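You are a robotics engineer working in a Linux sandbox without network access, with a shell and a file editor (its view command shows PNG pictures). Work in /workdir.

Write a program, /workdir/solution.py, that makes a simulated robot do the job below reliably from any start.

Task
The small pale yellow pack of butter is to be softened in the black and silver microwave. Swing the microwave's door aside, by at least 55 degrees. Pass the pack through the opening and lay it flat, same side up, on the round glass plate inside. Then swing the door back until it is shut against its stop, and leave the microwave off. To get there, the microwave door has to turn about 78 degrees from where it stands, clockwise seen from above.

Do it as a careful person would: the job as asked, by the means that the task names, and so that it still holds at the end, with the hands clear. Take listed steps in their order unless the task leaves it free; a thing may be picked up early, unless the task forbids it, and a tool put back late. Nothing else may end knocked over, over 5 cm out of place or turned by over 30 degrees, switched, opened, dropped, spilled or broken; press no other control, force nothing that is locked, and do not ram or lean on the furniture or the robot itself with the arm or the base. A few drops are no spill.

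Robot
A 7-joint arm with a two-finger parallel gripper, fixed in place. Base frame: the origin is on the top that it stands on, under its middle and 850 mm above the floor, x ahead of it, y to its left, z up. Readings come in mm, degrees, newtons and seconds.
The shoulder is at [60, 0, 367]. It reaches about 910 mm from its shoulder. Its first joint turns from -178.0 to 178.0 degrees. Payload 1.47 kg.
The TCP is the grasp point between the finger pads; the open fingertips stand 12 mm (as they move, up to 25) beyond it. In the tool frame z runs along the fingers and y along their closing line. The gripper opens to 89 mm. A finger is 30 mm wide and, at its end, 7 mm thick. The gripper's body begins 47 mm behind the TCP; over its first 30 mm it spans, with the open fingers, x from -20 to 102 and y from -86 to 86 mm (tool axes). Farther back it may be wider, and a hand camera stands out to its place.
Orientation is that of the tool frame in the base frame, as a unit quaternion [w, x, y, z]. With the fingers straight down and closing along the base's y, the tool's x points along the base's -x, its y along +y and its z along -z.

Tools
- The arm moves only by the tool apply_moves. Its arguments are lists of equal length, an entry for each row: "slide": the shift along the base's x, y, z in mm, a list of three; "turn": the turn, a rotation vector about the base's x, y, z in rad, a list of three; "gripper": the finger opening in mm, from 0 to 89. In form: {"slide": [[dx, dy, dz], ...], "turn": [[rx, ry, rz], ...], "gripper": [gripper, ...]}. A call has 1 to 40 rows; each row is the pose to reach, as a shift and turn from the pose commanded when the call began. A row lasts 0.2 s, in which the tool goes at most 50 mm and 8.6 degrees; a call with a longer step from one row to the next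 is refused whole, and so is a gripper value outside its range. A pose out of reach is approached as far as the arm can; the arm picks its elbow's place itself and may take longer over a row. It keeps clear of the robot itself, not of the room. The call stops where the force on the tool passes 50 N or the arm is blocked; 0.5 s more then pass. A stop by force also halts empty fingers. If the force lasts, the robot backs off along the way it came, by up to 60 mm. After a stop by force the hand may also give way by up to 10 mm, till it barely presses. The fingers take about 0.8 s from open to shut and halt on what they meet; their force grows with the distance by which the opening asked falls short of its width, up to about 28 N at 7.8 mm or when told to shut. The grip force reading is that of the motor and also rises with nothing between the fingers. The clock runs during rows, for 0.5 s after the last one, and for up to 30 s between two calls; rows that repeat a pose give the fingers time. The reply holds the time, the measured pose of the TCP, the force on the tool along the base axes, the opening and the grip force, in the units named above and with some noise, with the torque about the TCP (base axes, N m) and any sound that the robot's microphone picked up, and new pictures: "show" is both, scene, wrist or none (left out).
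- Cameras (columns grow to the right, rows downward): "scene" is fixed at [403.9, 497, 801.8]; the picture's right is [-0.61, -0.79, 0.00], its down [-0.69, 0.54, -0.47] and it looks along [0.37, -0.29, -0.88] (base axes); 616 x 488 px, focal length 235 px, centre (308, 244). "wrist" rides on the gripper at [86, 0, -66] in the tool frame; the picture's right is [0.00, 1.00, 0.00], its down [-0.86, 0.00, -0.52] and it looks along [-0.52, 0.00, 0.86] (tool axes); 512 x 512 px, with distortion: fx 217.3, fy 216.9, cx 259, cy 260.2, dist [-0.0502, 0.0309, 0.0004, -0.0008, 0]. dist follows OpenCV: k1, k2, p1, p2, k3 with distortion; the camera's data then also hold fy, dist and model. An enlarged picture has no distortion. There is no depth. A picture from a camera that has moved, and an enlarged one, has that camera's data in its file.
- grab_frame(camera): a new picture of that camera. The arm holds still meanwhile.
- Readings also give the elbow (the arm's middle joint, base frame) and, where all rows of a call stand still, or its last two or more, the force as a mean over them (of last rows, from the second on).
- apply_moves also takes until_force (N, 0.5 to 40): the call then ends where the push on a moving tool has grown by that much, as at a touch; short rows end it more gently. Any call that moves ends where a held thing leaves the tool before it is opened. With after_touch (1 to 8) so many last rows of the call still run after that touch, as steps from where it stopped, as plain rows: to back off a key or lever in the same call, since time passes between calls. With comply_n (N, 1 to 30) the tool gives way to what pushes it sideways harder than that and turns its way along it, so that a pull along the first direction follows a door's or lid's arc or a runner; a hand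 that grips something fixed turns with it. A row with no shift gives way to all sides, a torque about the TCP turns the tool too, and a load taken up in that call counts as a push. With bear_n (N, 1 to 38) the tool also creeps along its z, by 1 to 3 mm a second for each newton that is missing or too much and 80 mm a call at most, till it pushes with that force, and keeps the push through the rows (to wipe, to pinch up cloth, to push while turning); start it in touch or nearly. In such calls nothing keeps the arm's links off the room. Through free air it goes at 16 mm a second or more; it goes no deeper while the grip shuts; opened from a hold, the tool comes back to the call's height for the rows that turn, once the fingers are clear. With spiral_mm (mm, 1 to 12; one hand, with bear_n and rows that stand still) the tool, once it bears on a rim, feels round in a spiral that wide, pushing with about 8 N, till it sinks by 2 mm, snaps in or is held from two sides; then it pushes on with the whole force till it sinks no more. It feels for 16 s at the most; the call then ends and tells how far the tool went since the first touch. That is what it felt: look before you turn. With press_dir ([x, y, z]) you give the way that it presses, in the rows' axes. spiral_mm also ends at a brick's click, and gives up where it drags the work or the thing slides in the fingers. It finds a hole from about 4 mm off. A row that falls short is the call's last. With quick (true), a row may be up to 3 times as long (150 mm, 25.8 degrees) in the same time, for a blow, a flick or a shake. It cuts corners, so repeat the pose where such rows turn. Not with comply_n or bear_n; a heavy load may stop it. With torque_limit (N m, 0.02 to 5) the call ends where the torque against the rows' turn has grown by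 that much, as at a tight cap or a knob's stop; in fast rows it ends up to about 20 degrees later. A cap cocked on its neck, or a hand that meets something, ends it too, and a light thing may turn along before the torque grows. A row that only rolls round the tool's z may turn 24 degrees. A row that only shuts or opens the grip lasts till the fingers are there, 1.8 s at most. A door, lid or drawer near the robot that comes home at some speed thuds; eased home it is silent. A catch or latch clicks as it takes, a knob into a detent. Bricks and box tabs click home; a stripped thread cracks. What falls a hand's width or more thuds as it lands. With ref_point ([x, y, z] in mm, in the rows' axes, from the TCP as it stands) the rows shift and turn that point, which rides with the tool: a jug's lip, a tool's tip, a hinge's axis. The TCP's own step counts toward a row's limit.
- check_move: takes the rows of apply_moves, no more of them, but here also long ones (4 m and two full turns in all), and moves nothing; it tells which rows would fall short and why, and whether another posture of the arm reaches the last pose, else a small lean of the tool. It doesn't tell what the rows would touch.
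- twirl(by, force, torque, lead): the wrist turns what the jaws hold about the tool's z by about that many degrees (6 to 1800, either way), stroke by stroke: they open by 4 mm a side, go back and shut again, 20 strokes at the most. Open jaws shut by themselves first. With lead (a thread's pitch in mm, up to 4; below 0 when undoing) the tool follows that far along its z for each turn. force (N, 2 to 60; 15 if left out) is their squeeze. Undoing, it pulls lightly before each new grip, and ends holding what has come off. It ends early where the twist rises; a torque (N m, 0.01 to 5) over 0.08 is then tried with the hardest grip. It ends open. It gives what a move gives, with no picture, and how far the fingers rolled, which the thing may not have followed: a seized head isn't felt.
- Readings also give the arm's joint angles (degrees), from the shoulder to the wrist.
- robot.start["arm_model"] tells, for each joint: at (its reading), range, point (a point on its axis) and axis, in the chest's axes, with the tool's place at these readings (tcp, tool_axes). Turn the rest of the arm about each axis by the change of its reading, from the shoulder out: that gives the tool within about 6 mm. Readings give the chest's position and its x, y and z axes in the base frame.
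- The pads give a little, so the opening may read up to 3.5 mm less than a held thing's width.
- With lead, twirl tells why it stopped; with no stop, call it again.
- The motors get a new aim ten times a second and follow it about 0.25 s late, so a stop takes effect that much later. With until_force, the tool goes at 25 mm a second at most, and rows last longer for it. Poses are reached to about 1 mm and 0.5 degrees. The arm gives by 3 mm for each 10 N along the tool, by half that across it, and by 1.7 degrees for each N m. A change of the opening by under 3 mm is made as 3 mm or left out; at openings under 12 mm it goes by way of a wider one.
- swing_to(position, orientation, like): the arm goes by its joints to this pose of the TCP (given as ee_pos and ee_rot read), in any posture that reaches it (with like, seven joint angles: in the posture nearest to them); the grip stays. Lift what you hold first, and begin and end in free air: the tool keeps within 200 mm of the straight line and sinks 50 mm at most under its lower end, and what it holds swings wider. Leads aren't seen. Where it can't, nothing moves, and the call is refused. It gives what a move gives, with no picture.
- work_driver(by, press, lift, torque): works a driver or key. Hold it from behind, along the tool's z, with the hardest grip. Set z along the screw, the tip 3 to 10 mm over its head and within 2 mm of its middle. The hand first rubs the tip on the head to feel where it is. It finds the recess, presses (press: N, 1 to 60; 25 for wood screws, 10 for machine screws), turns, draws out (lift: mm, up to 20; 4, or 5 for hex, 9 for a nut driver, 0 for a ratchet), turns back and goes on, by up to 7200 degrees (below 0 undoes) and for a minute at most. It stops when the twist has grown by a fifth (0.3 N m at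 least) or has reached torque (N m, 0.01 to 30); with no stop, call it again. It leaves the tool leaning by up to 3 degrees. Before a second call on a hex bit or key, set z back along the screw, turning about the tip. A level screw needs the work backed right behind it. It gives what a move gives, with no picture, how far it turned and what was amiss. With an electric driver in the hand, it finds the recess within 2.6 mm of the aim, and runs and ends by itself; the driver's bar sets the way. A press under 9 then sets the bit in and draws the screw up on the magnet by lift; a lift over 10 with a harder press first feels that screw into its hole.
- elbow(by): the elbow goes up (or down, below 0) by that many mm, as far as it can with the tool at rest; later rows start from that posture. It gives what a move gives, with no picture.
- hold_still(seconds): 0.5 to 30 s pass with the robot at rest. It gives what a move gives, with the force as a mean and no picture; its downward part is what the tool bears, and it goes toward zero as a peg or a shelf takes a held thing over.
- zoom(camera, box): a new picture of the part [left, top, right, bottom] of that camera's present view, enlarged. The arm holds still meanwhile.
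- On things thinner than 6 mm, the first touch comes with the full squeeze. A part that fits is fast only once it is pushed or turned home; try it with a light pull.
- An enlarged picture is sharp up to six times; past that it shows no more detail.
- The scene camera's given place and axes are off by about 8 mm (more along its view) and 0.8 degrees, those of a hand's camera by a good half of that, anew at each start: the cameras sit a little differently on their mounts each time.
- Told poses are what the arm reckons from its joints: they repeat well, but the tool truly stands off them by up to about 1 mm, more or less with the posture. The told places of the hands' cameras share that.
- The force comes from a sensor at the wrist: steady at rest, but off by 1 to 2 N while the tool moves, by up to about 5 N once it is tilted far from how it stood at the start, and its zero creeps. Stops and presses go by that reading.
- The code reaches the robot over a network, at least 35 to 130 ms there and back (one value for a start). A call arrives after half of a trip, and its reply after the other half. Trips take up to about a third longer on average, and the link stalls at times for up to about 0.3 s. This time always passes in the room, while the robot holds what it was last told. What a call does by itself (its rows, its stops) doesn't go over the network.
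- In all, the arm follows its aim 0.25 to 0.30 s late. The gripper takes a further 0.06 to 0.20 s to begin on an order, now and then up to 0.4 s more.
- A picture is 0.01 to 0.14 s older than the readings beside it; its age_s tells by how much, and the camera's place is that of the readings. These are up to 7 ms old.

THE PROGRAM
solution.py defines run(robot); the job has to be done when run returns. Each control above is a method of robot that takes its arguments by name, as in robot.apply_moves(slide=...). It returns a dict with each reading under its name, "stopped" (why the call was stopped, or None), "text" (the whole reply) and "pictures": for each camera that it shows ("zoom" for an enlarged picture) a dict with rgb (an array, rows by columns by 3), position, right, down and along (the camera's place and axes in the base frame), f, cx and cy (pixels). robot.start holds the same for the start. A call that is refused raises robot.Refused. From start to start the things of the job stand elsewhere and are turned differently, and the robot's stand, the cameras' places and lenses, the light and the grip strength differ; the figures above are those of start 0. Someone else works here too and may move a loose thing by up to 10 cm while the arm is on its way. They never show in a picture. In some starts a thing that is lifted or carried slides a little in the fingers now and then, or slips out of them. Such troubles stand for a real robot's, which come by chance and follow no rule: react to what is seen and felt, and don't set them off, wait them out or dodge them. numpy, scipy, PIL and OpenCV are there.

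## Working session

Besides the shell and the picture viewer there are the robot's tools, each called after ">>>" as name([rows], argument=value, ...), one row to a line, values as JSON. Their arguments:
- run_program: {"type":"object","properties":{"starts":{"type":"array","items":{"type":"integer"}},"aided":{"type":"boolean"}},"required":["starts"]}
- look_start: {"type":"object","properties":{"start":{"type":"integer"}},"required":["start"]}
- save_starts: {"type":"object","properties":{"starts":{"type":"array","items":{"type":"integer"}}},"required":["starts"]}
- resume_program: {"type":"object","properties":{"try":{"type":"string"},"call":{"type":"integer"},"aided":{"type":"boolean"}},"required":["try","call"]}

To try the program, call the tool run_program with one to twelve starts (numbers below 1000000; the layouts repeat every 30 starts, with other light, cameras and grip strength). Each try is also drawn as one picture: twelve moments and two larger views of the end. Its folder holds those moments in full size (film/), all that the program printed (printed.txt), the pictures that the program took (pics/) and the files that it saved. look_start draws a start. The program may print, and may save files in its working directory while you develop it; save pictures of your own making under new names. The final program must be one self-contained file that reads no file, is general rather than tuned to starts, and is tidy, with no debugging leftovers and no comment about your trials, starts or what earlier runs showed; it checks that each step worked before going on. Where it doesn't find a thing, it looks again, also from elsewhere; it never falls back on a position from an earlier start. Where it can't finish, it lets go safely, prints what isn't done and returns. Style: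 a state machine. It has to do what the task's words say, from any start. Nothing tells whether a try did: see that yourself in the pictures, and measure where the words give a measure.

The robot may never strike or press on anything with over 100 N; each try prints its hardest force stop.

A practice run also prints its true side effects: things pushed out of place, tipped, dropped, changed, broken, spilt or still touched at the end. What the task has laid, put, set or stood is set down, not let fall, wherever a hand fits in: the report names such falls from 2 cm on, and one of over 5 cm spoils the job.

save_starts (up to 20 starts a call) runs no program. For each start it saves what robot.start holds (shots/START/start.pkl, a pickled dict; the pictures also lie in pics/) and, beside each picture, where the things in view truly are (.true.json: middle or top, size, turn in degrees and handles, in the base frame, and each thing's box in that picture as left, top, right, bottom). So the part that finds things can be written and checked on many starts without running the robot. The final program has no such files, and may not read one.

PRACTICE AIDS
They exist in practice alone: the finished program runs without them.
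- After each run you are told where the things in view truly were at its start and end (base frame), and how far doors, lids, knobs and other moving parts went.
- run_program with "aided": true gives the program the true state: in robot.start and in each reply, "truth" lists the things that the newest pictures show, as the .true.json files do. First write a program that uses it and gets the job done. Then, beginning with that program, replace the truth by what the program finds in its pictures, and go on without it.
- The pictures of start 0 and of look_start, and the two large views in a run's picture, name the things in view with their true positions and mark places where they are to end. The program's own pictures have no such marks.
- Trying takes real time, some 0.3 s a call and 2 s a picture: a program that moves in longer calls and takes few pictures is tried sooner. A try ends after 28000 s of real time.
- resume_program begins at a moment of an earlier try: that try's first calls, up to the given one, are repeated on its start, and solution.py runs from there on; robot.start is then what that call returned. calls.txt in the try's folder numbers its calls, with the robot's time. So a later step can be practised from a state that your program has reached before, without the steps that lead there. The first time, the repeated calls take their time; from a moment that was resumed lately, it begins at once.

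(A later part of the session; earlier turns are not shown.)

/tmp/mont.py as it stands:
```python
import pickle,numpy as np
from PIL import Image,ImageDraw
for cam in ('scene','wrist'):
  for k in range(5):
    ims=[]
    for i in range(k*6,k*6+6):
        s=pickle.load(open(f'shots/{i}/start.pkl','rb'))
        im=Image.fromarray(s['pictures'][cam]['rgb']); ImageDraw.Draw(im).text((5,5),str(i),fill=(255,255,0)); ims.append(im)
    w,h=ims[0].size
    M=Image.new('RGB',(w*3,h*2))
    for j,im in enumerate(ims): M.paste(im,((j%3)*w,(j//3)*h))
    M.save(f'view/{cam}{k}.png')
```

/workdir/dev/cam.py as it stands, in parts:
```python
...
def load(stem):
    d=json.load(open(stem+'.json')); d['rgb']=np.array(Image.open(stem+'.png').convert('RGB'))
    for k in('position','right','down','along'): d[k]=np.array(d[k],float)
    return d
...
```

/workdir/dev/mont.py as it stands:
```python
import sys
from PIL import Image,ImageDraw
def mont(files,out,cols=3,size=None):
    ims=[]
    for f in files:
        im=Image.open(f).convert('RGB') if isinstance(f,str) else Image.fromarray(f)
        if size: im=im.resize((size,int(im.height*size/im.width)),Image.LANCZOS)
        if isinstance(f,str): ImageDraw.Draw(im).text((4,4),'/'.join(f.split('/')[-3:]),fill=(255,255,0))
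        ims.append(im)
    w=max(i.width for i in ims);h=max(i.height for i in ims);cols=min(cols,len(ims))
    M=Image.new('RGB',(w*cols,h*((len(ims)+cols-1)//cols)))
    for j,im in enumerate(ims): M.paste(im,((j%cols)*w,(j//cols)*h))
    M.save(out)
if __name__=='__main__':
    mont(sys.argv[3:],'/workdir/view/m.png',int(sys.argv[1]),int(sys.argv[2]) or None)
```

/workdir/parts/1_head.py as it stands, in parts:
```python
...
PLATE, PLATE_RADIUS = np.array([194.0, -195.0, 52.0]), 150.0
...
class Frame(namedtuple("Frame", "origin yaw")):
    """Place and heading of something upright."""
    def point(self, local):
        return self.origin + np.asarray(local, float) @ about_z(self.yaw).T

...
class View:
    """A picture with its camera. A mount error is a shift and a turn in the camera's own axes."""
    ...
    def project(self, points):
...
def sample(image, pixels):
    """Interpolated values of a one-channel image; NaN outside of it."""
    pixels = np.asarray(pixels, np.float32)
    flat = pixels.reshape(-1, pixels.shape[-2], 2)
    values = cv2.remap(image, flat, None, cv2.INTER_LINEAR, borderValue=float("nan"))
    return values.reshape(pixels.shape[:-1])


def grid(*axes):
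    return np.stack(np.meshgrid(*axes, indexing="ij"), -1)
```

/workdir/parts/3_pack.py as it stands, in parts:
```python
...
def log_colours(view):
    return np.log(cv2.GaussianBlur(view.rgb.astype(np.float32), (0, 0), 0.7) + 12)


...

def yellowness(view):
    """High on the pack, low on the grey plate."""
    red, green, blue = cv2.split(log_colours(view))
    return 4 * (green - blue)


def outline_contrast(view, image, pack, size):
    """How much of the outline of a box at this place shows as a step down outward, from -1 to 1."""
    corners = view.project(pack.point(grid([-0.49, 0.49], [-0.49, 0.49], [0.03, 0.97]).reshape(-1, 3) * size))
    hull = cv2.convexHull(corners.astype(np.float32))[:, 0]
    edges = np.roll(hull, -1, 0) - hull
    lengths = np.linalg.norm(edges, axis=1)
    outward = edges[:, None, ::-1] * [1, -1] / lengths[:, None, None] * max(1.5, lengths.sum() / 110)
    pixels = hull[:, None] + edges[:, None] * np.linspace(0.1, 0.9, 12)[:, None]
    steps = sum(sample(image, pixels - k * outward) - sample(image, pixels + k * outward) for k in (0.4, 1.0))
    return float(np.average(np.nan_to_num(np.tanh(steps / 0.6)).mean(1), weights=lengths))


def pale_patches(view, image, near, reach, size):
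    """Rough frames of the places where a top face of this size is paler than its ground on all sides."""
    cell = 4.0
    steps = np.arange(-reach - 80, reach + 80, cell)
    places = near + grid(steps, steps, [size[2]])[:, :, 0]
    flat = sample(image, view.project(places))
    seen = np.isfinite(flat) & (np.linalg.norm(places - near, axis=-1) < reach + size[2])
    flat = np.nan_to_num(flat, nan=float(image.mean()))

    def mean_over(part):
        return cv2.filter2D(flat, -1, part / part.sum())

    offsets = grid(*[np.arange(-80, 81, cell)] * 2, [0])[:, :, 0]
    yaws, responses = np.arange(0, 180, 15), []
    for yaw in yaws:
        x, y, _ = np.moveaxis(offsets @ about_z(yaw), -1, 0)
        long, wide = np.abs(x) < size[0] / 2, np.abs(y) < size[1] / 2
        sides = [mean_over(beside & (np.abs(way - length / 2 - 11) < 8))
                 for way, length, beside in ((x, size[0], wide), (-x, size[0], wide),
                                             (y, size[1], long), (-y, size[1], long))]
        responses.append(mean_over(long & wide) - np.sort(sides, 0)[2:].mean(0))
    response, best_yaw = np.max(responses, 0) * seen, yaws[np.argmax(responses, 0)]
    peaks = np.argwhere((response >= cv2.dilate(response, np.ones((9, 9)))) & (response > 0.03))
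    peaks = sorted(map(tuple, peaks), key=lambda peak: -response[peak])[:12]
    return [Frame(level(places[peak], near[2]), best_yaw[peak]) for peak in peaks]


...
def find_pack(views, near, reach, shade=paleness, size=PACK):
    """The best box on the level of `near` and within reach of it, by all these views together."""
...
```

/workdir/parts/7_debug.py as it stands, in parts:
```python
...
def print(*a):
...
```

```bash
cd /workdir && cat runs/011_start60/log.txt | cut -c1-210 | sed -n 1,140p
```

```text
    0.0 [446.  121.7 338.2] F [0. 0. 0.] g 88.80 0.10 [  95  -37  -65  126  -34   74 -134]  
== find_oven
    1.2 [445.9 121.6 420. ] F [0.1 0.1 0.1] g 15.20 0.10 [  94  -35  -58  115  -29   86 -136]  
    3.0 [436.3 186.6 419.1] F [ 0.4  0.  -0.1] g 15.20 0.10 [  48  -32  -15  140  -25   48 -145]  
== measure_oven
    4.1 [460.1 206.5 380.3] F [ 0.3  0.  -0.1] g 15.20 0.10 [  42  -22   -8  138  -31   42 -124]  
    6.3 [480.1 326.8 371.5] F [ 0.4 -0.1 -0.3] g 15.20 0.10 [  46   -4   -3  123  -30   42 -120]  
    11.1 [472.  284.1 370.4] F [ 0.7 -0.1 -0.2] g 15.20 0.10 [ 16 -14  22 134 -20  32  46]  
oven (655 592 -0) [-0.6 -4.9  2.5  0.  -0.6  0. ]
== open_door
    13.5 [613.8 246.2 320.3] F [0.3 0.2 0. ] g 45.20 0.00 [ 11  15  17 106 -20  43  40]  
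    18.6 [615.9 244.8 227. ] F [-0.2 -0.1 -0.2] g 45.20 0.00 [ 10  23  16 111 -29  32  47]  
    20.0 [615.6 245.9 226.9] F [ 1.4  2.4 -0.2] g 11.90 27.40 [ 10  23  16 111 -28  32  47]  
    22.4 [567.9 254.3 226.8] F [ 1.3  3.3 -2. ] g 11.90 27.70 [ 15  17  14 118 -31  32  61]  
door 8.0 pull 3.5 [ -37.  -346.4  228. ]
    25.4 [448.9 309.7 227.1] F [ 3.5  3.2 -5.6] g 11.90 27.60 [ 28  10  17 124 -32  45  98]  
door 29.6 pull 4.5 [ -37.2 -347.   228. ]
    28.5 [350.1 420.4 227.5] F [ 2.1  0.7 -7.1] g 11.90 28.00 [ 44  22  21 106 -28  66 133]  
door 54.1 pull 2.1 [ -37.2 -347.4  228. ]
    31.5 [306.5 558.4 227.6] F [ 0.2 -1.  -8. ] g 11.90 27.70 [ 61  51  17  58 -22  91 156]  
door 78.0 pull -0.0 [ -37.3 -347.8  228. ]
    33.1 [306.6 558.7 228. ] F [ 0.2 -0.1 -0.2] g 44.90 0.00 [ 61  51  17  58 -22  91 156]  
    34.3 [306.8 559.1 322.3] F [-0.1 -0.4 -0.9] g 44.90 0.00 [ 65  54  15  37 -22 108 151]  
    38.1 [428.6 300.1 381. ] F [ 0.1 -0.1  0.3] g 44.90 0.10 [ 28  -8  11 120   2  58  -2]  
== find_pack
    40.7 [457.4  77.3 266.4] F [ 0.2 -0.1  0. ] g 88.80 0.10 [ 11 -16   0 148  -4  35  12]  
    41.9 [376.4  75.1 265.4] F [ 0.1 -0.2  0.3] g 88.80 0.00 [ 13 -35   2 163  -3  39  14]  
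    43.3 [381.6 -26.6 267.2] F [ 0.3  0.  -0.2] g 88.80 0.10 [  5 -36 -11 162  -7  40  -2]  
    44.5 [461.8 -21.4 265.4] F [ 0.1  0.1 -0.2] g 88.80 0.00 [  8 -16 -12 148  -4  35  -3]  
pack 0.99 (477 23 -0)
room 18.00
== pick_pack
    52.7 [476.5  23.  159.1] F [0.1 0.  0.1] g 88.80 0.00 [ 11   8  -7 140   2  33   2]  
    56.3 [477.1  23.3  82.7] F [-0.1  0.  -0.1] g 88.80 0.00 [  9  20  -5 140   6  20  -1]  
sight 0.94 (475 23 -0)
    59.3 [475.5  22.8  27.9] F [0.2 0.2 0. ] g 88.80 0.00 [  8  30  -3 138   7  12  -2]  
    61.1 [475.4  22.9  28.2] F [-1.   0.2  1.2] g 62.70 16.70 [  8  30  -3 138   7  12  -2]  
== stage_pack
    68.0 [572.2 346.4  37.8] F [ 0.  -0.1 -0.3] g 56.80 0.20 [ 26  54  10  88 -13  40 -22]  stopped in row 31: the held thing left the tool; the commanded pose is now the measured one
stage_pack: stopped in row 31: the held thing left the tool; the commanded pose is now the measured one
== recover
    69.6 [572.4 346.5  37.9] F [-0.1 -0.5 -0.3] g 88.80 0.00 [ 26  54  10  88 -13  40 -22]  
    72.6 [571.9 346.4 319.2] F [-0.1 -0.3 -0.3] g 88.80 0.10 [ 24  31  14  77  -8  73 -25]  
== find_pack
    76.0 [425.1 318.7 247.2] F [ 0.2  0.1 -0.4] g 88.80 0.10 [-29  -6  68 152 -18  -6  25]  
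    77.4 [357.5 273.8 245.2] F [ 0.3  0.  -0.4] g 88.80 0.10 [ 19 -19  23 168 -16  -7  26]  
    78.7 [413.9 191.  246.1] F [ 0.1 -0.3 -0.5] g 88.80 0.00 [ 41 -18 -22 168 -24  -8   9]  
    80.8 [480.  235.7 244.8] F [ 0.2 -0.1 -0.5] g 88.80 0.10 [ 93  -5 -68 153 -13  -7   3]  
pack 0.93 (546 261 80)
room 21.06
== pick_pack
    91.8 [545.3 260.9 158.9] F [0.  0.1 0.4] g 88.80 0.00 [ 163  -42 -128  106  -41   53  -25]  
    95.6 [545.4 260.8  82.5] F [ 0.  -0.3 -0.1] g 88.80 0.10 [ 165  -52 -132  105  -52   48  -20]  
sight 0.56 (543 252 78)
    98.6 [543.4 251.9  27.8] F [-0.1 -0.1  0. ] g 88.80 0.10 [ 165  -59 -134  104  -60   46  -14]  
    100.4 [543.7 251.6  28. ] F [ 0.2  0.1 -0.1] g 63.70 16.10 [ 165  -59 -134  104  -60   46  -14]  
== stage_pack
    102.8 [574.4 349.4  38. ] F [-0.1 -0.1 -2.4] g 63.70 16.50 [ 176  -74 -123   82  -66   61   32]  
    104.9 [574.3 349.7  28. ] F [-0.4 -0.2 -2.1] g 63.40 15.20 [ 175  -76 -123   81  -68   62   32]  stopped in row 8: the force on the tool changed by as much as was asked; the commanded pose now lies on the r
    106.1 [574.4 349.7  28.1] F [-0.1  0.2  0.1] g 88.80 0.10 [ 175  -76 -123   81  -68   62   32]  
== regrip_pack
    109.1 [521.  313.1  80.8] F [ 0.2  0.2 -0.5] g 88.80 0.00 [ 144  -71 -120  129 -170   45  109]  
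sight 0.96 (582 356 35)
    112.9 [562.6 342.   30.9] F [ 0.5  0.  -0.2] g 88.80 0.10 [ 153  -80 -125  113 -173   40  108]  
    114.6 [562.6 341.9  31.2] F [-0.1 -0.2 -0.3] g 62.40 16.90 [ 153  -80 -125  113 -173   40  108]  
== lay_pack
    116.0 [582.1 365.2  98.3] F [ 0.5  0.1 -0.3] g 56.40 0.10 [ 156  -72 -119  114 -159   44  106]  stopped in row 5: the held thing left the tool; the commanded pose is now the measured one
lay_pack: stopped in row 5: the held thing left the tool; the commanded pose is now the measured one
== recover
    117.2 [581.9 365.4  98.4] F [ 0.3 -0.1 -0.4] g 88.80 0.10 [ 156  -72 -119  114 -160   44  106]  
    119.1 [522.5 345.3 129.7] F [ 0.4  0.1 -0.4] g 88.80 0.20 [ 148  -65 -115  130 -158   50  109]  
    120.5 [478.8 300.7 200. ] F [ 0.4 -0.1 -0.6] g 88.80 0.10 [ 134  -43 -104  136 -116   28   84]  
    122.2 [428.7 300.2 380.3] F [-0.1 -0.1 -0.3] g 88.80 0.00 [126 -38 -70 117 -41  71  30]  
== find_pack
    123.7 [426.1 322.3 244.5] F [ 0.   0.2 -0.2] g 88.80 0.10 [126 -22 -90 142 -98  19  85]  
    125.0 [360.  276.6 245.3] F [0.  0.1 0. ] g 88.80 0.00 [  98  -33  -63  158 -100   26   85]  
    126.2 [416.7 194.1 244.9] F [ 0.1 -0.4 -0.5] g 88.80 0.10 [  86  -38  -73  158 -100   18   65]  
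    127.4 [481.7 240.2 244.6] F [ 0.3  0.  -0.2] g 88.80 0.00 [113 -33 -92 142 -98  18  68]  
pack 0.96 (581 354 34)
room 15.96
== pick_pack
    136.8 [569.2 345.9 158.1] F [-0.3 -0.2 -0.3] g 88.80 0.10 [ 172  -60 -118   86  -55   68   29]  
    140.4 [569.1 345.7  83.1] F [-0.2  0.   0. ] g 88.80 0.00 [ 174  -66 -124   86  -59   61   30]  
sight 0.85 (581 354 34)
    143.4 [568.8 345.7  27.8] F [-0.3 -0.2 -0.2] g 88.80 0.00 [ 175  -73 -125   84  -66   59   33]  
    145.1 [568.8 346.2  27.8] F [-1.1 -0.8  1.6] g 62.70 16.60 [ 175  -73 -125   84  -66   59   33]  
== stage_pack
    147.3 [562.3 342.1  37.9] F [-0.5 -0.2 -2.4] g 62.70 16.30 [ 174  -72 -124   86  -66   60   33]  
    149.4 [562.9 341.6  28. ] F [ 0.  -0.2 -2.3] g 62.70 16.40 [ 174  -73 -125   86  -67   59   34]  stopped in row 8: the force on the tool changed by as much as was asked; the commanded pose now lies on the r
    150.6 [562.8 341.6  28. ] F [ 0.1  0.  -0.1] g 88.80 0.00 [ 174  -73 -124   86  -67   59   34]  
== regrip_pack
    153.2 [521.5 313.9  81.2] F [ 0.4 -0.1 -0.5] g 88.80 0.10 [ 146  -69 -121  128 -170   43  111]  
sight 0.97 (574 350 34)
    156.5 [554.5 336.1  30.5] F [ 0.3  0.2 -0.2] g 88.80 0.10 [ 153  -78 -126  116 -174   42  111]  
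    158.2 [554.2 336.4  30.6] F [ 0.1 -0.3  0.5] g 62.70 16.70 [ 153  -78 -126  116 -174   42  111]  
== lay_pack
    159.9 [593.4 381.2  97.8] F [ 0.5  0.  -3.3] g 62.40 15.90 [ 161  -72 -120  111 -155   47  107]  
    166.8 [742.7 380.1  97.8] F [ 0.4  0.  -3.2] g 62.40 16.30 [ 172  -83 -124   72 -145   25   90]  stopped in row 5: the arm was blocked; the commanded pose is now the measured one
lay_pack: stopped in row 5: the arm was blocked; the commanded pose is now the measured one
== recover
    169.5 [742.6 380.2  82.3] F [ 0.5 -0.6 -2.1] g 62.40 16.00 [ 172  -85 -124   70 -147   25   90]  stopped in row 11: the force on the tool changed by as much as was asked; the commanded pose now lies on the 
    170.7 [742.5 380.4  82.3] F [ 0.3 -0.2 -0.5] g 88.80 0.10 [ 172  -85 -124   70 -147   25   90]  
    172.5 [569.4 360.3 129.4] F [ 0.4  0.2 -0.9] g 88.80 0.10 [ 154  -68 -116  120 -154   49  107]  
    174.0 [478.9 300.6 200.3] F [ 0.4 -0.1 -0.3] g 88.80 0.00 [ 134  -42 -104  136 -116   28   84]  
    175.6 [428.6 300.4 380. ] F [ 0.4 -0.4 -0.2] g 88.80 0.00 [126 -38 -70 117 -41  71  30]  
== find_pack
    177.0 [424.9 321.1 246.2] F [ 0.3  0.1 -0.3] g 88.80 0.00 [124 -20 -88 142 -91  17  81]  
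    178.3 [357.4 274.2 245.5] F [ 0.   0.1 -0.5] g 88.80 0.00 [ 97 -33 -62 158 -96  26  81]  
    179.5 [413.8 193.6 245. ] F [-0.2  0.1 -0.4] g 88.80 0.00 [ 85 -39 -72 158 -95  20  60]  
    180.7 [480.7 237.6 245.8] F [ 0.2  0.1 -0.2] g 88.80 0.10 [112 -32 -90 143 -94  18  64]  
pack 0.36 (726 252 87)
    185.0 [439.9  88.8 271. ] F [ 0.2 -0.5 -0.1] g 88.80 0.10 [ 84 -44 -65 144 -51  59  47]  
    186.1 [360.3  82.8 271. ] F [-0.1  0.7 -0.2] g 88.80 0.10 [ 71 -56 -51 157 -50  65  52]  
    187.3 [368.3 -16.  269.8] F [-0.1  0.2 -0.3] g 88.80 0.00 [ 59 -65 -56 156 -55  72  36]  
    188.5 [448.3 -10.9 271.2] F [-0.4  0.3 -0.3] g 88.80 0.10 [ 75 -54 -68 142 -57  66  36]  
pack 0.36 (372 -207 182)
    192.3 [423.8 321.1 245.6] F [ 0.6 -0.1 -0.5] g 88.80 0.00 [125 -29 -87 142 -95  25  80]  
    193.5 [358.4 274.1 246.3] F [ 0.5  0.3 -0.5] g 88.80 0.00 [100 -37 -65 158 -97  30  81]  
    194.8 [414.1 192.2 244.6] F [ 0.4  0.3 -0.4] g 88.80 0.00 [ 87 -43 -74 158 -97  24  60]  
    196.8 [479.3 236.5 245.5] F [ 0.4  0.  -0.8] g 88.80 0.10 [111 -37 -89 143 -96  23  63]  
pack 0.36 (727 253 92)
The pack is nowhere to be seen.
    200.5 [479.3 236.6 245.4] F [ 0.4  0.1 -0.6] g 44.90 0.10 [111 -37 -89 143 -96  23  63]  
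    201.5 [479.1 300.3 200.4] F [ 0.   0.  -0.5] g 44.90 0.00 [ 134  -45 -103  136 -115   30   82]  
    203.1 [428.3 300.6 379.7] F [ 0.2  0.6 -0.3] g 44.90 0.10 [128 -40 -70 117 -43  73  32]  
Not done: the pack is not on the plate.
Not done: the door is not shut.
```

View /workdir/runs/011_start60/film.png

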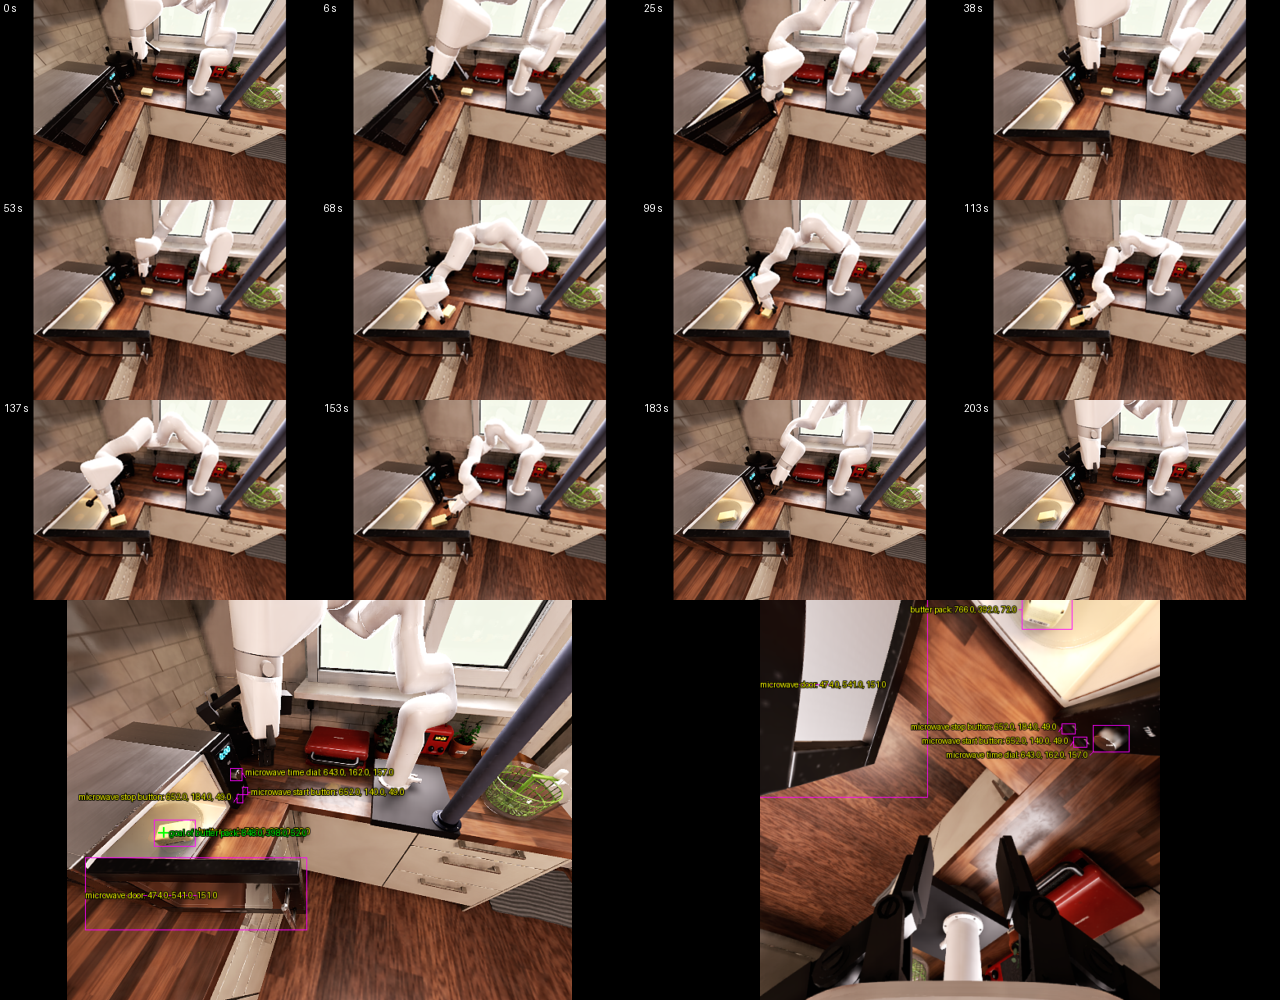

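```bash
cd /workdir && cat runs/011_start81/log.txt | cut -c1-150 | sed -n 27,78p; ls runs/011_start81/pics | tr '\n' ' '; ls runs/011_start60/pics | grep png | tr '\n' ' '
```

```text
    47.9 [ 292.8 -309.1  273. ] F [ 0.  -0.1  0.1] g 88.80 0.00 [-37 -17 -16 145  -8  45  15]  
    49.0 [ 255.6 -237.6  275.3] F [-0.3  0.5 -0.3] g 88.80 0.10 [-38 -36 -11 159 -11  50  21]  
    50.3 [ 167.  -285.9  274.3] F [ 0.1 -0.3  0.1] g 88.80 0.00 [-47 -38 -23 158 -18  52   6]  
    51.4 [ 205.7 -356.4  274.2] F [ 0.  -0.4  0.5] g 88.80 0.00 [-40 -19 -27 145 -12  46   3]  
pack 0.81 (248 -340 133)
room 0.00
== drag_pack
drag room 9.95 [145.8 -35.2   0. ]
    61.8 [ 272.5 -252.   163.4] F [0.2 0.  0.2] g 0.00 18.10 [-37   2  13 153 -64  56  60]  
    67.1 [ 249.4 -291.5   64.8] F [-0.1  0.1  0. ] g 0.00 18.40 [-42  25   7 147 -88  51  79]  
    68.7 [ 249.8 -291.2   60.3] F [ 0.3 -0.1  0.8] g 0.00 18.50 [-42  26   7 146 -88  51  79]  stopped in row 5: the force on the tool changed by as m
    74.3 [ 394.7 -326.8   58.6] F [-2.7  0.2  8.1] g 0.00 17.90 [-36  39  10 120 -73  58  65]  
    76.7 [ 414.2 -293.7  318.1] F [-0.5 -0.6  0.3] g 0.00 18.00 [-34   5  16 121 -50  75  36]  
== find_pack
    78.8 [ 403.8 -296.2  260.2] F [ 0.2 -0.5 -0.1] g 88.80 0.10 [-40  -8   0 144  -5  26  12]  
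    80.1 [ 349.5 -236.2  259.9] F [-0.4 -0.2  0.1] g 88.80 0.00 [-42 -24   4 159  -4  28  13]  
    81.3 [ 275.2 -302.4  260.2] F [ 0.3 -0.2  0.4] g 88.80 0.00 [-46 -26 -10 160  -4  28  -4]  
    82.6 [ 329.8 -363.   259.6] F [ 0.3 -0.3  0. ] g 88.80 0.00 [-42  -8 -12 144   0  26  -6]  
pack 1.00 (386 -376 134)
room 18.00
== pick_pack
    90.9 [ 384.6 -375.8  158.2] F [ 0.2 -0.1 -0.2] g 88.80 0.10 [-40  20  -9 122   5  38  -6]  
    94.5 [ 386.  -376.1   83.2] F [ 0.  -0.2 -0.1] g 88.80 0.10 [-42  30  -7 122   8  28  -8]  
sight 0.92 (385 -375 134)
    97.5 [ 385.3 -375.3   28.4] F [ 0.2 -0.3  0. ] g 88.80 0.10 [-43  38  -5 120   9  22 -10]  
    99.3 [ 384.9 -375.3   28.6] F [0.  0.1 0.5] g 63.60 16.50 [-43  38  -5 120   9  23 -10]  
== stage_pack
    107.7 [ 688.8 -193.5   38.3] F [ 0.4 -0.3 -2.5] g 63.60 16.10 [-17  60   0  74   0  46   0]  
    109.8 [ 688.3 -192.9   28.6] F [ 0.  -0.4 -1.5] g 63.10 16.40 [-17  61   0  73   0  45   0]  stopped in row 8: the force on the tool changed by as
    111.0 [ 688.5 -192.9   28.7] F [ 0.1 -0.2 -0.1] g 88.80 0.10 [-17  61   0  73   0  45   0]  
== regrip_pack
    113.8 [ 627.7 -174.4   81.4] F [-0.1 -1.  -0.2] g 88.80 0.10 [-17  54   0 126   0 -57   0]  
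sight 0.98 (690 -192 163)
    117.2 [ 667.7 -186.1   30.7] F [ 0.1 -0.7  0. ] g 88.80 0.10 [-17  66   0 111  -1 -54   0]  
    119.0 [ 667.4 -186.1   30.7] F [-0.6 -0.3  2.2] g 63.10 16.90 [-17  66   0 111  -1 -54   0]  
== lay_pack
    120.6 [ 714.1 -193.9   96.9] F [-0.4 -0.5 -2.6] g 63.10 17.00 [-11  57  -2 108  11 -42  -1]  
    128.5 [ 842.2 -319.7   98.2] F [ 0.  -0.7 -2.6] g 63.10 16.40 [-23  83   1  52   0 -12  -1]  
    131.4 [ 843.1 -319.9   82.5] F [ 0.4 -1.   0. ] g 63.10 16.60 [-22  87   1  47   0 -11  -1]  stopped in row 10: the force on the tool changed by a
    132.6 [ 841.9 -319.    82.4] F [ 0.1 -0.8  0. ] g 88.80 0.00 [-22  86   1  48   0 -11  -1]  
== check_pack
    134.5 [ 683.7 -192.   130.6] F [ 0.2 -0.6  0. ] g 88.80 0.10 [-13  49   0 118  10 -45  -2]  
inside 0.43 [-109.1  -67.5   -0. ]
    137.1 [ 586.2 -162.3  199. ] F [ 0.3 -0.4 -0.1] g 88.80 0.00 [-18  18   1 141   3 -19  -3]  
    138.7 [ 549.4 -126.8  381.2] F [ 0.6 -0.4  0. ] g 88.80 0.10 [ -9  -2  -6 114   0  59   0]  
== find_pack
    141.3 [547.1 -85.7 243.1] F [ 0.6 -0.7  0.2] g 88.80 0.10 [-111  -12   97  153  -21  -18   31]  
    142.7 [469.5 -62.7 243.5] F [ 0.2 -0.5 -0.4] g 88.80 0.00 [-63 -19  49 168 -28 -20  38]  
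    144.2 [ 440.9 -158.5  242.6] F [ 0.3 -0.5  0. ] g 88.80 0.10 [-64 -11  25 166 -49 -24  32]  
    146.0 [ 516.7 -180.3  243.8] F [ 0.1 -0.6 -0.1] g 88.80 0.10 [-63   3  35 154 -19 -19   9]  
pack 0.39 (734 -372 43)
    152.4 [ 405.9 -279.7  266.3] F [ 0.3 -0.3  0. ] g 88.80 0.00 [ 22 -15 -59 139 -24  38  26]  
000_scene.json 000_scene.png 000_wrist.json 000_wrist.png 002_scene.json 002_scene.png 005_wrist.json 005_wrist.png 007_wrist.json 007_wrist.png 009_wrist.json 009_wrist.png 012_wrist.json 012_wrist.png 014_wrist.json 014_wrist.png 017_wrist.json 017_wrist.png 031_scene.json 031_scene.png 033_wrist.json 033_wrist.png 035_wrist.json 035_wrist.png 038_wrist.json 038_wrist.png 040_wrist.json 040_wrist.png 050_wrist.json 050_wrist.png 053_wrist.json 053_wrist.png 055_wrist.json 055_wrist.png 057_wrist.json 057_wrist.png 061_wrist.json 061_wrist.png 071_wrist.json 071_wrist.png 081_wrist.json 081_wrist.png 086_wrist.json 086_wrist.png 088_wrist.json 088_wrist.png 090_wrist.json 090_wrist.png 093_wrist.json 093_wrist.png 094_scene.json 094_scene.png 096_wrist.json 096_wrist.png 098_wrist.json 098_wrist.png 100_wrist.json 100_wrist.png 103_wrist.json 103_wrist.png 105_wrist.json 105_wrist.png 107_wrist.json 107_wrist.png 110_wrist.json 110_wrist.png 112_wrist.json 112_wrist.png 000_scene.png 000_wrist.png 002_scene.png 004_wrist.png 006_wrist.png 009_wrist.png 011_wrist.png 014_wrist.png 028_scene.png 030_wrist.png 032_wrist.png 035_wrist.png 037_wrist.png 041_wrist.png 051_wrist.png 053_wrist.png 055_wrist.png 057_wrist.png 061_wrist.png 070_wrist.png 081_wrist.png 083_wrist.png 086_wrist.png 088_wrist.png 092_wrist.png 101_wrist.png 114_wrist.png 116_wrist.png 118_wrist.png 120_wrist.png 121_scene.png 123_wrist.png 125_wrist.png 127_wrist.png 129_wrist.png 131_wrist.png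 134_wrist.png 136_wrist.png 138_wrist.png 
```

```bash
cd /workdir && python3 dev/mont.py 4 380 runs/011_start81/pics/{017,081}_wrist.png runs/011_start60/pics/{061,092}_wrist.png
```

```text
(no output)
```

View /workdir/view/m.png

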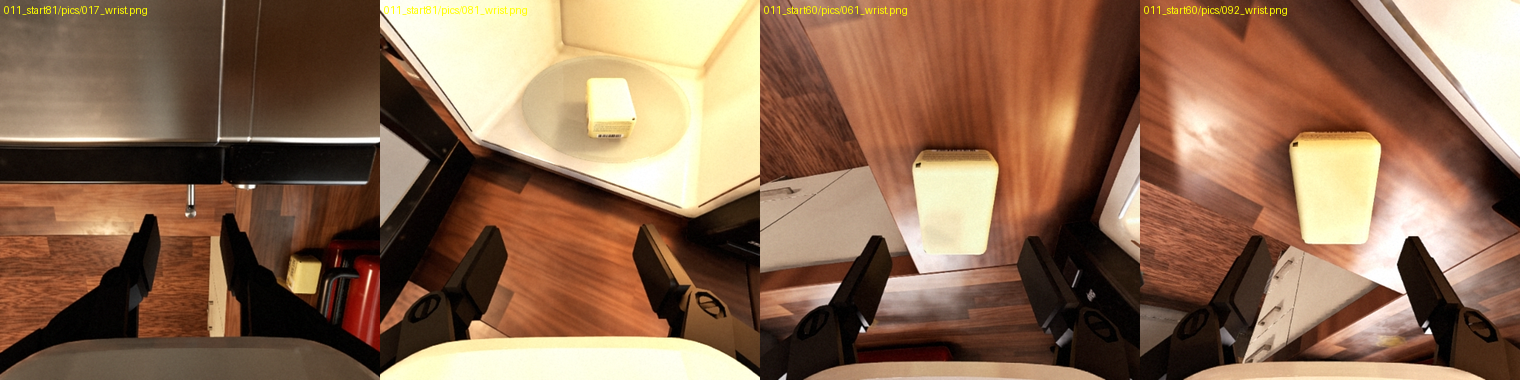

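```bash
cd /workdir && python3 - <<'EOF'
s=open('parts/3_pack.py').read()
i=s.index('def yellowness');j=s.index('def pale_patches')
s=s[:i]+'''def yellowness(view):
    """High on the pack, low on the grey plate."""
    red, green, blue = cv2.split(log_colours(view))
    return 4 * green - 2 * blue


def step_across(view, image, corners):
    """How much of the outline of these corners shows as a step down outward, from -1 to 1."""
    hull = cv2.convexHull(view.project(corners).astype(np.float32))[:, 0]
    edges = np.roll(hull, -1, 0) - hull
    lengths = np.linalg.norm(edges, axis=1) + 1e-6
    outward = edges[:, None, ::-1] * [1, -1] / lengths[:, None, None] * max(1.5, lengths.sum() / 110)
    pixels = hull[:, None] + edges[:, None] * np.linspace(0.1, 0.9, 12)[:, None]
    steps = sum(sample(image, pixels - k * outward) - sample(image, pixels + k * outward) for k in (0.4, 1.0))
    return float(np.average(np.nan_to_num(np.tanh(steps / 0.6)).mean(1), weights=lengths))


def outline_contrast(view, image, pack, size):
    """How well a box at this place and its top face stand out."""
    corners = pack.point(grid([-0.49, 0.49], [-0.49, 0.49], [0.03, 0.97]).reshape(-1, 3) * size)
    return (step_across(view, image, corners) + step_across(view, image, corners[1::2])) / 2


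'''+s[j:]
open('parts/3_pack.py','w').write(s)
EOF
cat > dev/pic.py <<'EOF'
import glob,pickle,time,json,sys;sys.path.insert(0,'/workdir/dev');from mont import mont
from PIL import Image
exec(''.join(open(f).read() for f in sorted(glob.glob('/workdir/parts/[1234]_*.py'))))
np.set_printoptions(precision=1,suppress=True,linewidth=170)
def pic(f,m=np.zeros(6)):
    j=json.load(open(f[:-4]+'.json'));j['rgb']=np.array(Image.open(f).convert('RGB'));return View(j,np.array(m,float))
EOF
cat > /tmp/d.py <<'EOF'
exec(open('/workdir/dev/pic.py').read())
m=[-0.6,-4.9,2.5,0,-0.6,0]
for f,c in (('061',(546,261,0)),('092',(581,354,0)),('041',(478,23,0)),('070',(582,356,0))):
    print(find_pack([pic(f'runs/011_start60/pics/{f}_wrist.png',m)],np.array(c,float),130),c)
P=Frame(np.array([915.,-75,0]),-44.6).point(PLATE)
for f,m in(('runs/011_start81/pics/081_wrist.png',[0.7,1.4,2.4,0,.2,.3]),('runs/009_start21/pics/048_wrist.png',np.zeros(6))):
  for sh in (yellowness,paleness,lambda v:3*log_colours(v)[...,1]):
    find_pack([pic(f,m)],P,180,sh);print([(round(c,2),p and (p.origin-P,round(p.yaw))) for c,p in find_pack.all[:3]])
EOF
python3 /tmp/d.py; python3 dev/t_pack.py | cut -c1-150
```

```text
Sight(contrast=np.float64(0.6303676962852478), pack=Frame(origin=array([546. , 261.3,   0. ]), yaw=np.float64(80.36382877052543))) (546, 261, 0)
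Sight(contrast=np.float64(0.8052067458629608), pack=Frame(origin=array([582.4, 355.7,   0. ]), yaw=np.float64(34.13235975484375))) (581, 354, 0)
Sight(contrast=np.float64(0.9144381284713745), pack=Frame(origin=array([475.6,  23.3,   0. ]), yaw=np.float64(-0.19953846767084663))) (478, 23, 0)
Sight(contrast=np.float64(0.9131141304969788), pack=Frame(origin=array([581. , 354.9,   0. ]), yaw=np.float64(34.80412454501936))) (582, 356, 0)
[(np.float64(0.29), (array([-201.9,  -18.5,    0. ]), 92)), (np.float64(0.24), (array([-123.7,  -13.9,    0. ]), 125)), (np.float64(0.23), (array([-178.5,   29.8,    0. ]), 44))]
[(np.float64(0.29), (array([-52.9,  24.3,   0. ]), 156)), (np.float64(0.14), (array([-190.9,   37.8,    0. ]), 65)), (np.float64(0.11), (array([-57.1, 161.2,   0. ]), 60))]
[(np.float64(0.63), (array([-49.8,  22.5,   0. ]), 158)), (np.float64(0.23), (array([-63.8, -94.2,   0. ]), 142)), (np.float64(0.22), (array([-190.8,   34.8,    0. ]), 65))]
[(np.float64(0.76), (array([-54.3,  20.5,   0. ]), 156)), (np.float64(0.39), (array([-197.6,   16.3,    0. ]), 88)), (np.float64(0.27), (array([-181.5,   59. ,    0. ]), 47))]
[(np.float64(0.31), (array([-58.7,  22.1,   0. ]), 154)), (np.float64(0.27), (array([-20.4, 197. ,   0. ]), 17)), (np.float64(0.22), (array([-200.5,   24.2,    0. ]), 75))]
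[(np.float64(0.7), (array([-54.5,  19.6,   0. ]), 156)), (np.float64(0.3), (array([-178.7,   50.4,    0. ]), 63)), (np.float64(0.21), (array([ 14.3, 185. ,   0. ]), 66))]
0: 0.96/0.33 (2 -19 -1) | 1: 0.65/0.55 (-3 2 0) | 2: 0.86/0.47 (8 17 0) | 3: 0.96/0.24 (1 -2 0) | 4: 0.90/0.27 (-10 -10 -1)
5: 0.91/0.46 (10 -11 1) | 6: 0.80/0.39 (25 -11 -1) | 7: 0.94/0.49 (-26 -1 1) | 8: 0.93/0.43 (-6 1 1) | 9: 0.83/0.44 (-12 8 1)
10: 0.87/0.49 (2 -1 -0) | 11: 0.81/0.48 (8 2 -1) | 12: 0.78/0.45 (6 1 -1) | 13: 0.79/0.39 (2 0 1) | 14: 0.68/0.68 (-358 -453 66)
15: 0.82/0.47 (-20 7 1) | 16: 0.82/0.54 (-9 12 0) | 17: 0.88/0.41 (-7 4 1) | 18: 0.81/0.47 (7 -12 1) | 19: 0.82/0.45 (14 -32 1)
20: 0.80/0.00 (-6 -11 -1) | 21: 0.84/0.42 (10 16 1) | 22: 0.72/0.32 (-22 23 0) | 23: 0.57/0.47 (-4 7 -5) | 24: 0.85/0.46 (-13 13 2)
25: 0.66/0.00 (-4 15 -1) | 26: 0.92/0.52 (-28 -13 0) | 27: 0.69/0.59 (-20 2 -2) | 28: 0.81/0.49 (-1 -27 1) | 29: 0.85/0.41 (-8 7 0)
33 0.92/0.29 (1 0 1) 3.1s || 0.87/0.43 (1 0 0) | 0.92/0.58 (1 1 2) | 0.93/0.69 (-0 -0 1) | 0.98/0.36 (-1 -0 0)
37 0.96/0.34 (1 -0 0) 2.7s || 0.95/0.29 (0 -2 0) | 0.98/0.13 (2 0 0) | 0.99/0.14 (-0 1 0) | 0.94/0.44 (1 -0 1)
38 0.99/0.05 (-1 -0 0) 2.0s || 0.99/0.00 (0 -0 -0) | 0.99/0.13 (0 1 1) | 1.00/0.00 (-2 0 0) | 0.99/0.00 (-1 -2 1)
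40 0.95/0.38 (-1 -0 0) 2.5s || 0.93/0.40 (-1 -0 0) | 0.94/0.39 (-1 -0 0) | 0.96/0.45 (-1 -0 0) | 0.97/0.38 (-1 -0 0)
41 0.96/0.35 (1 2 -0) 2.7s || 0.92/0.26 (1 2 -0) | 0.97/0.25 (0 2 -1) | 0.99/0.43 (1 1 -1) | 0.96/0.20 (1 2 -0)
44 0.94/0.33 (-0 -0 0) 3.1s || 0.89/0.38 (-1 0 0) | 0.93/0.17 (-0 1 0) | 0.99/0.47 (1 -1 0) | 0.96/0.59 (-1 -1 0)
46 0.95/0.14 (0 1 1) 2.5s || 0.94/0.18 (1 2 1) | 0.99/0.34 (-0 1 0) | 0.98/0.00 (-0 -0 -0) | 0.96/0.23 (1 0 1)
51 0.83/0.31 (1 -0 1) 2.7s || 0.86/0.00 (2 -0 -0) | 0.87/0.30 (3 1 -0) | 0.86/0.00 (0 -0 1) | 0.83/0.00 (-1 -1 0)
54 0.95/0.13 (0 0 1) 2.5s || 0.98/0.17 (1 -0 1) | 0.99/0.10 (1 1 1) | 0.88/0.22 (1 1 1) | 0.98/0.11 (-1 -1 1)
55 0.98/0.00 (0 -1 -1) 1.7s || 0.98/0.00 (0 -1 -0) | 0.97/0.00 (-1 -0 -1) | 0.99/0.00 (-0 -2 -1) | 0.98/0.00 (1 -2 -0)
57 0.97/0.09 (0 2 -0) 2.1s || 0.95/0.10 (1 2 -0) | 0.99/0.12 (-1 2 0) | 0.99/0.00 (-0 1 -0) | 0.98/0.00 (1 1 -0)
58 0.96/0.34 (0 0 -0) 3.0s || 0.93/0.27 (1 0 -0) | 0.97/0.14 (-0 1 0) | 0.99/0.22 (-0 -0 -0) | 0.98/0.58 (0 -1 0)
21 0.83/0.27 (0 1 1) 2.1s || 0.85/0.45 (2 0 -0) | 0.89/0.29 (2 2 1) | 0.85/0.21 (-0 1 1) | 0.82/0.00 (-2 1 0)
23 0.75/0.40 (-1 0 -0) 3.3s || 0.74/0.33 (-0 -0 -1) | 0.71/0.40 (-1 0 -1) | 0.83/0.71 (-1 1 1) | 0.74/0.49 (-1 1 0)
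t4 0.79/0.41 (1 -1 -0) 2.1s || 0.78/0.43 (0 -1 -0) | 0.82/0.00 (2 -2 -0) | 0.84/0.52 (2 -2 -0) | 0.78/0.37 (2 0 0)
t6 0.79/0.20 (-0 1 0) 2.4s || 0.77/0.13 (-0 -1 -1) | 0.77/0.10 (0 1 -0) | 0.85/0.11 (0 1 1) | 0.79/0.11 (-1 1 -0)
```

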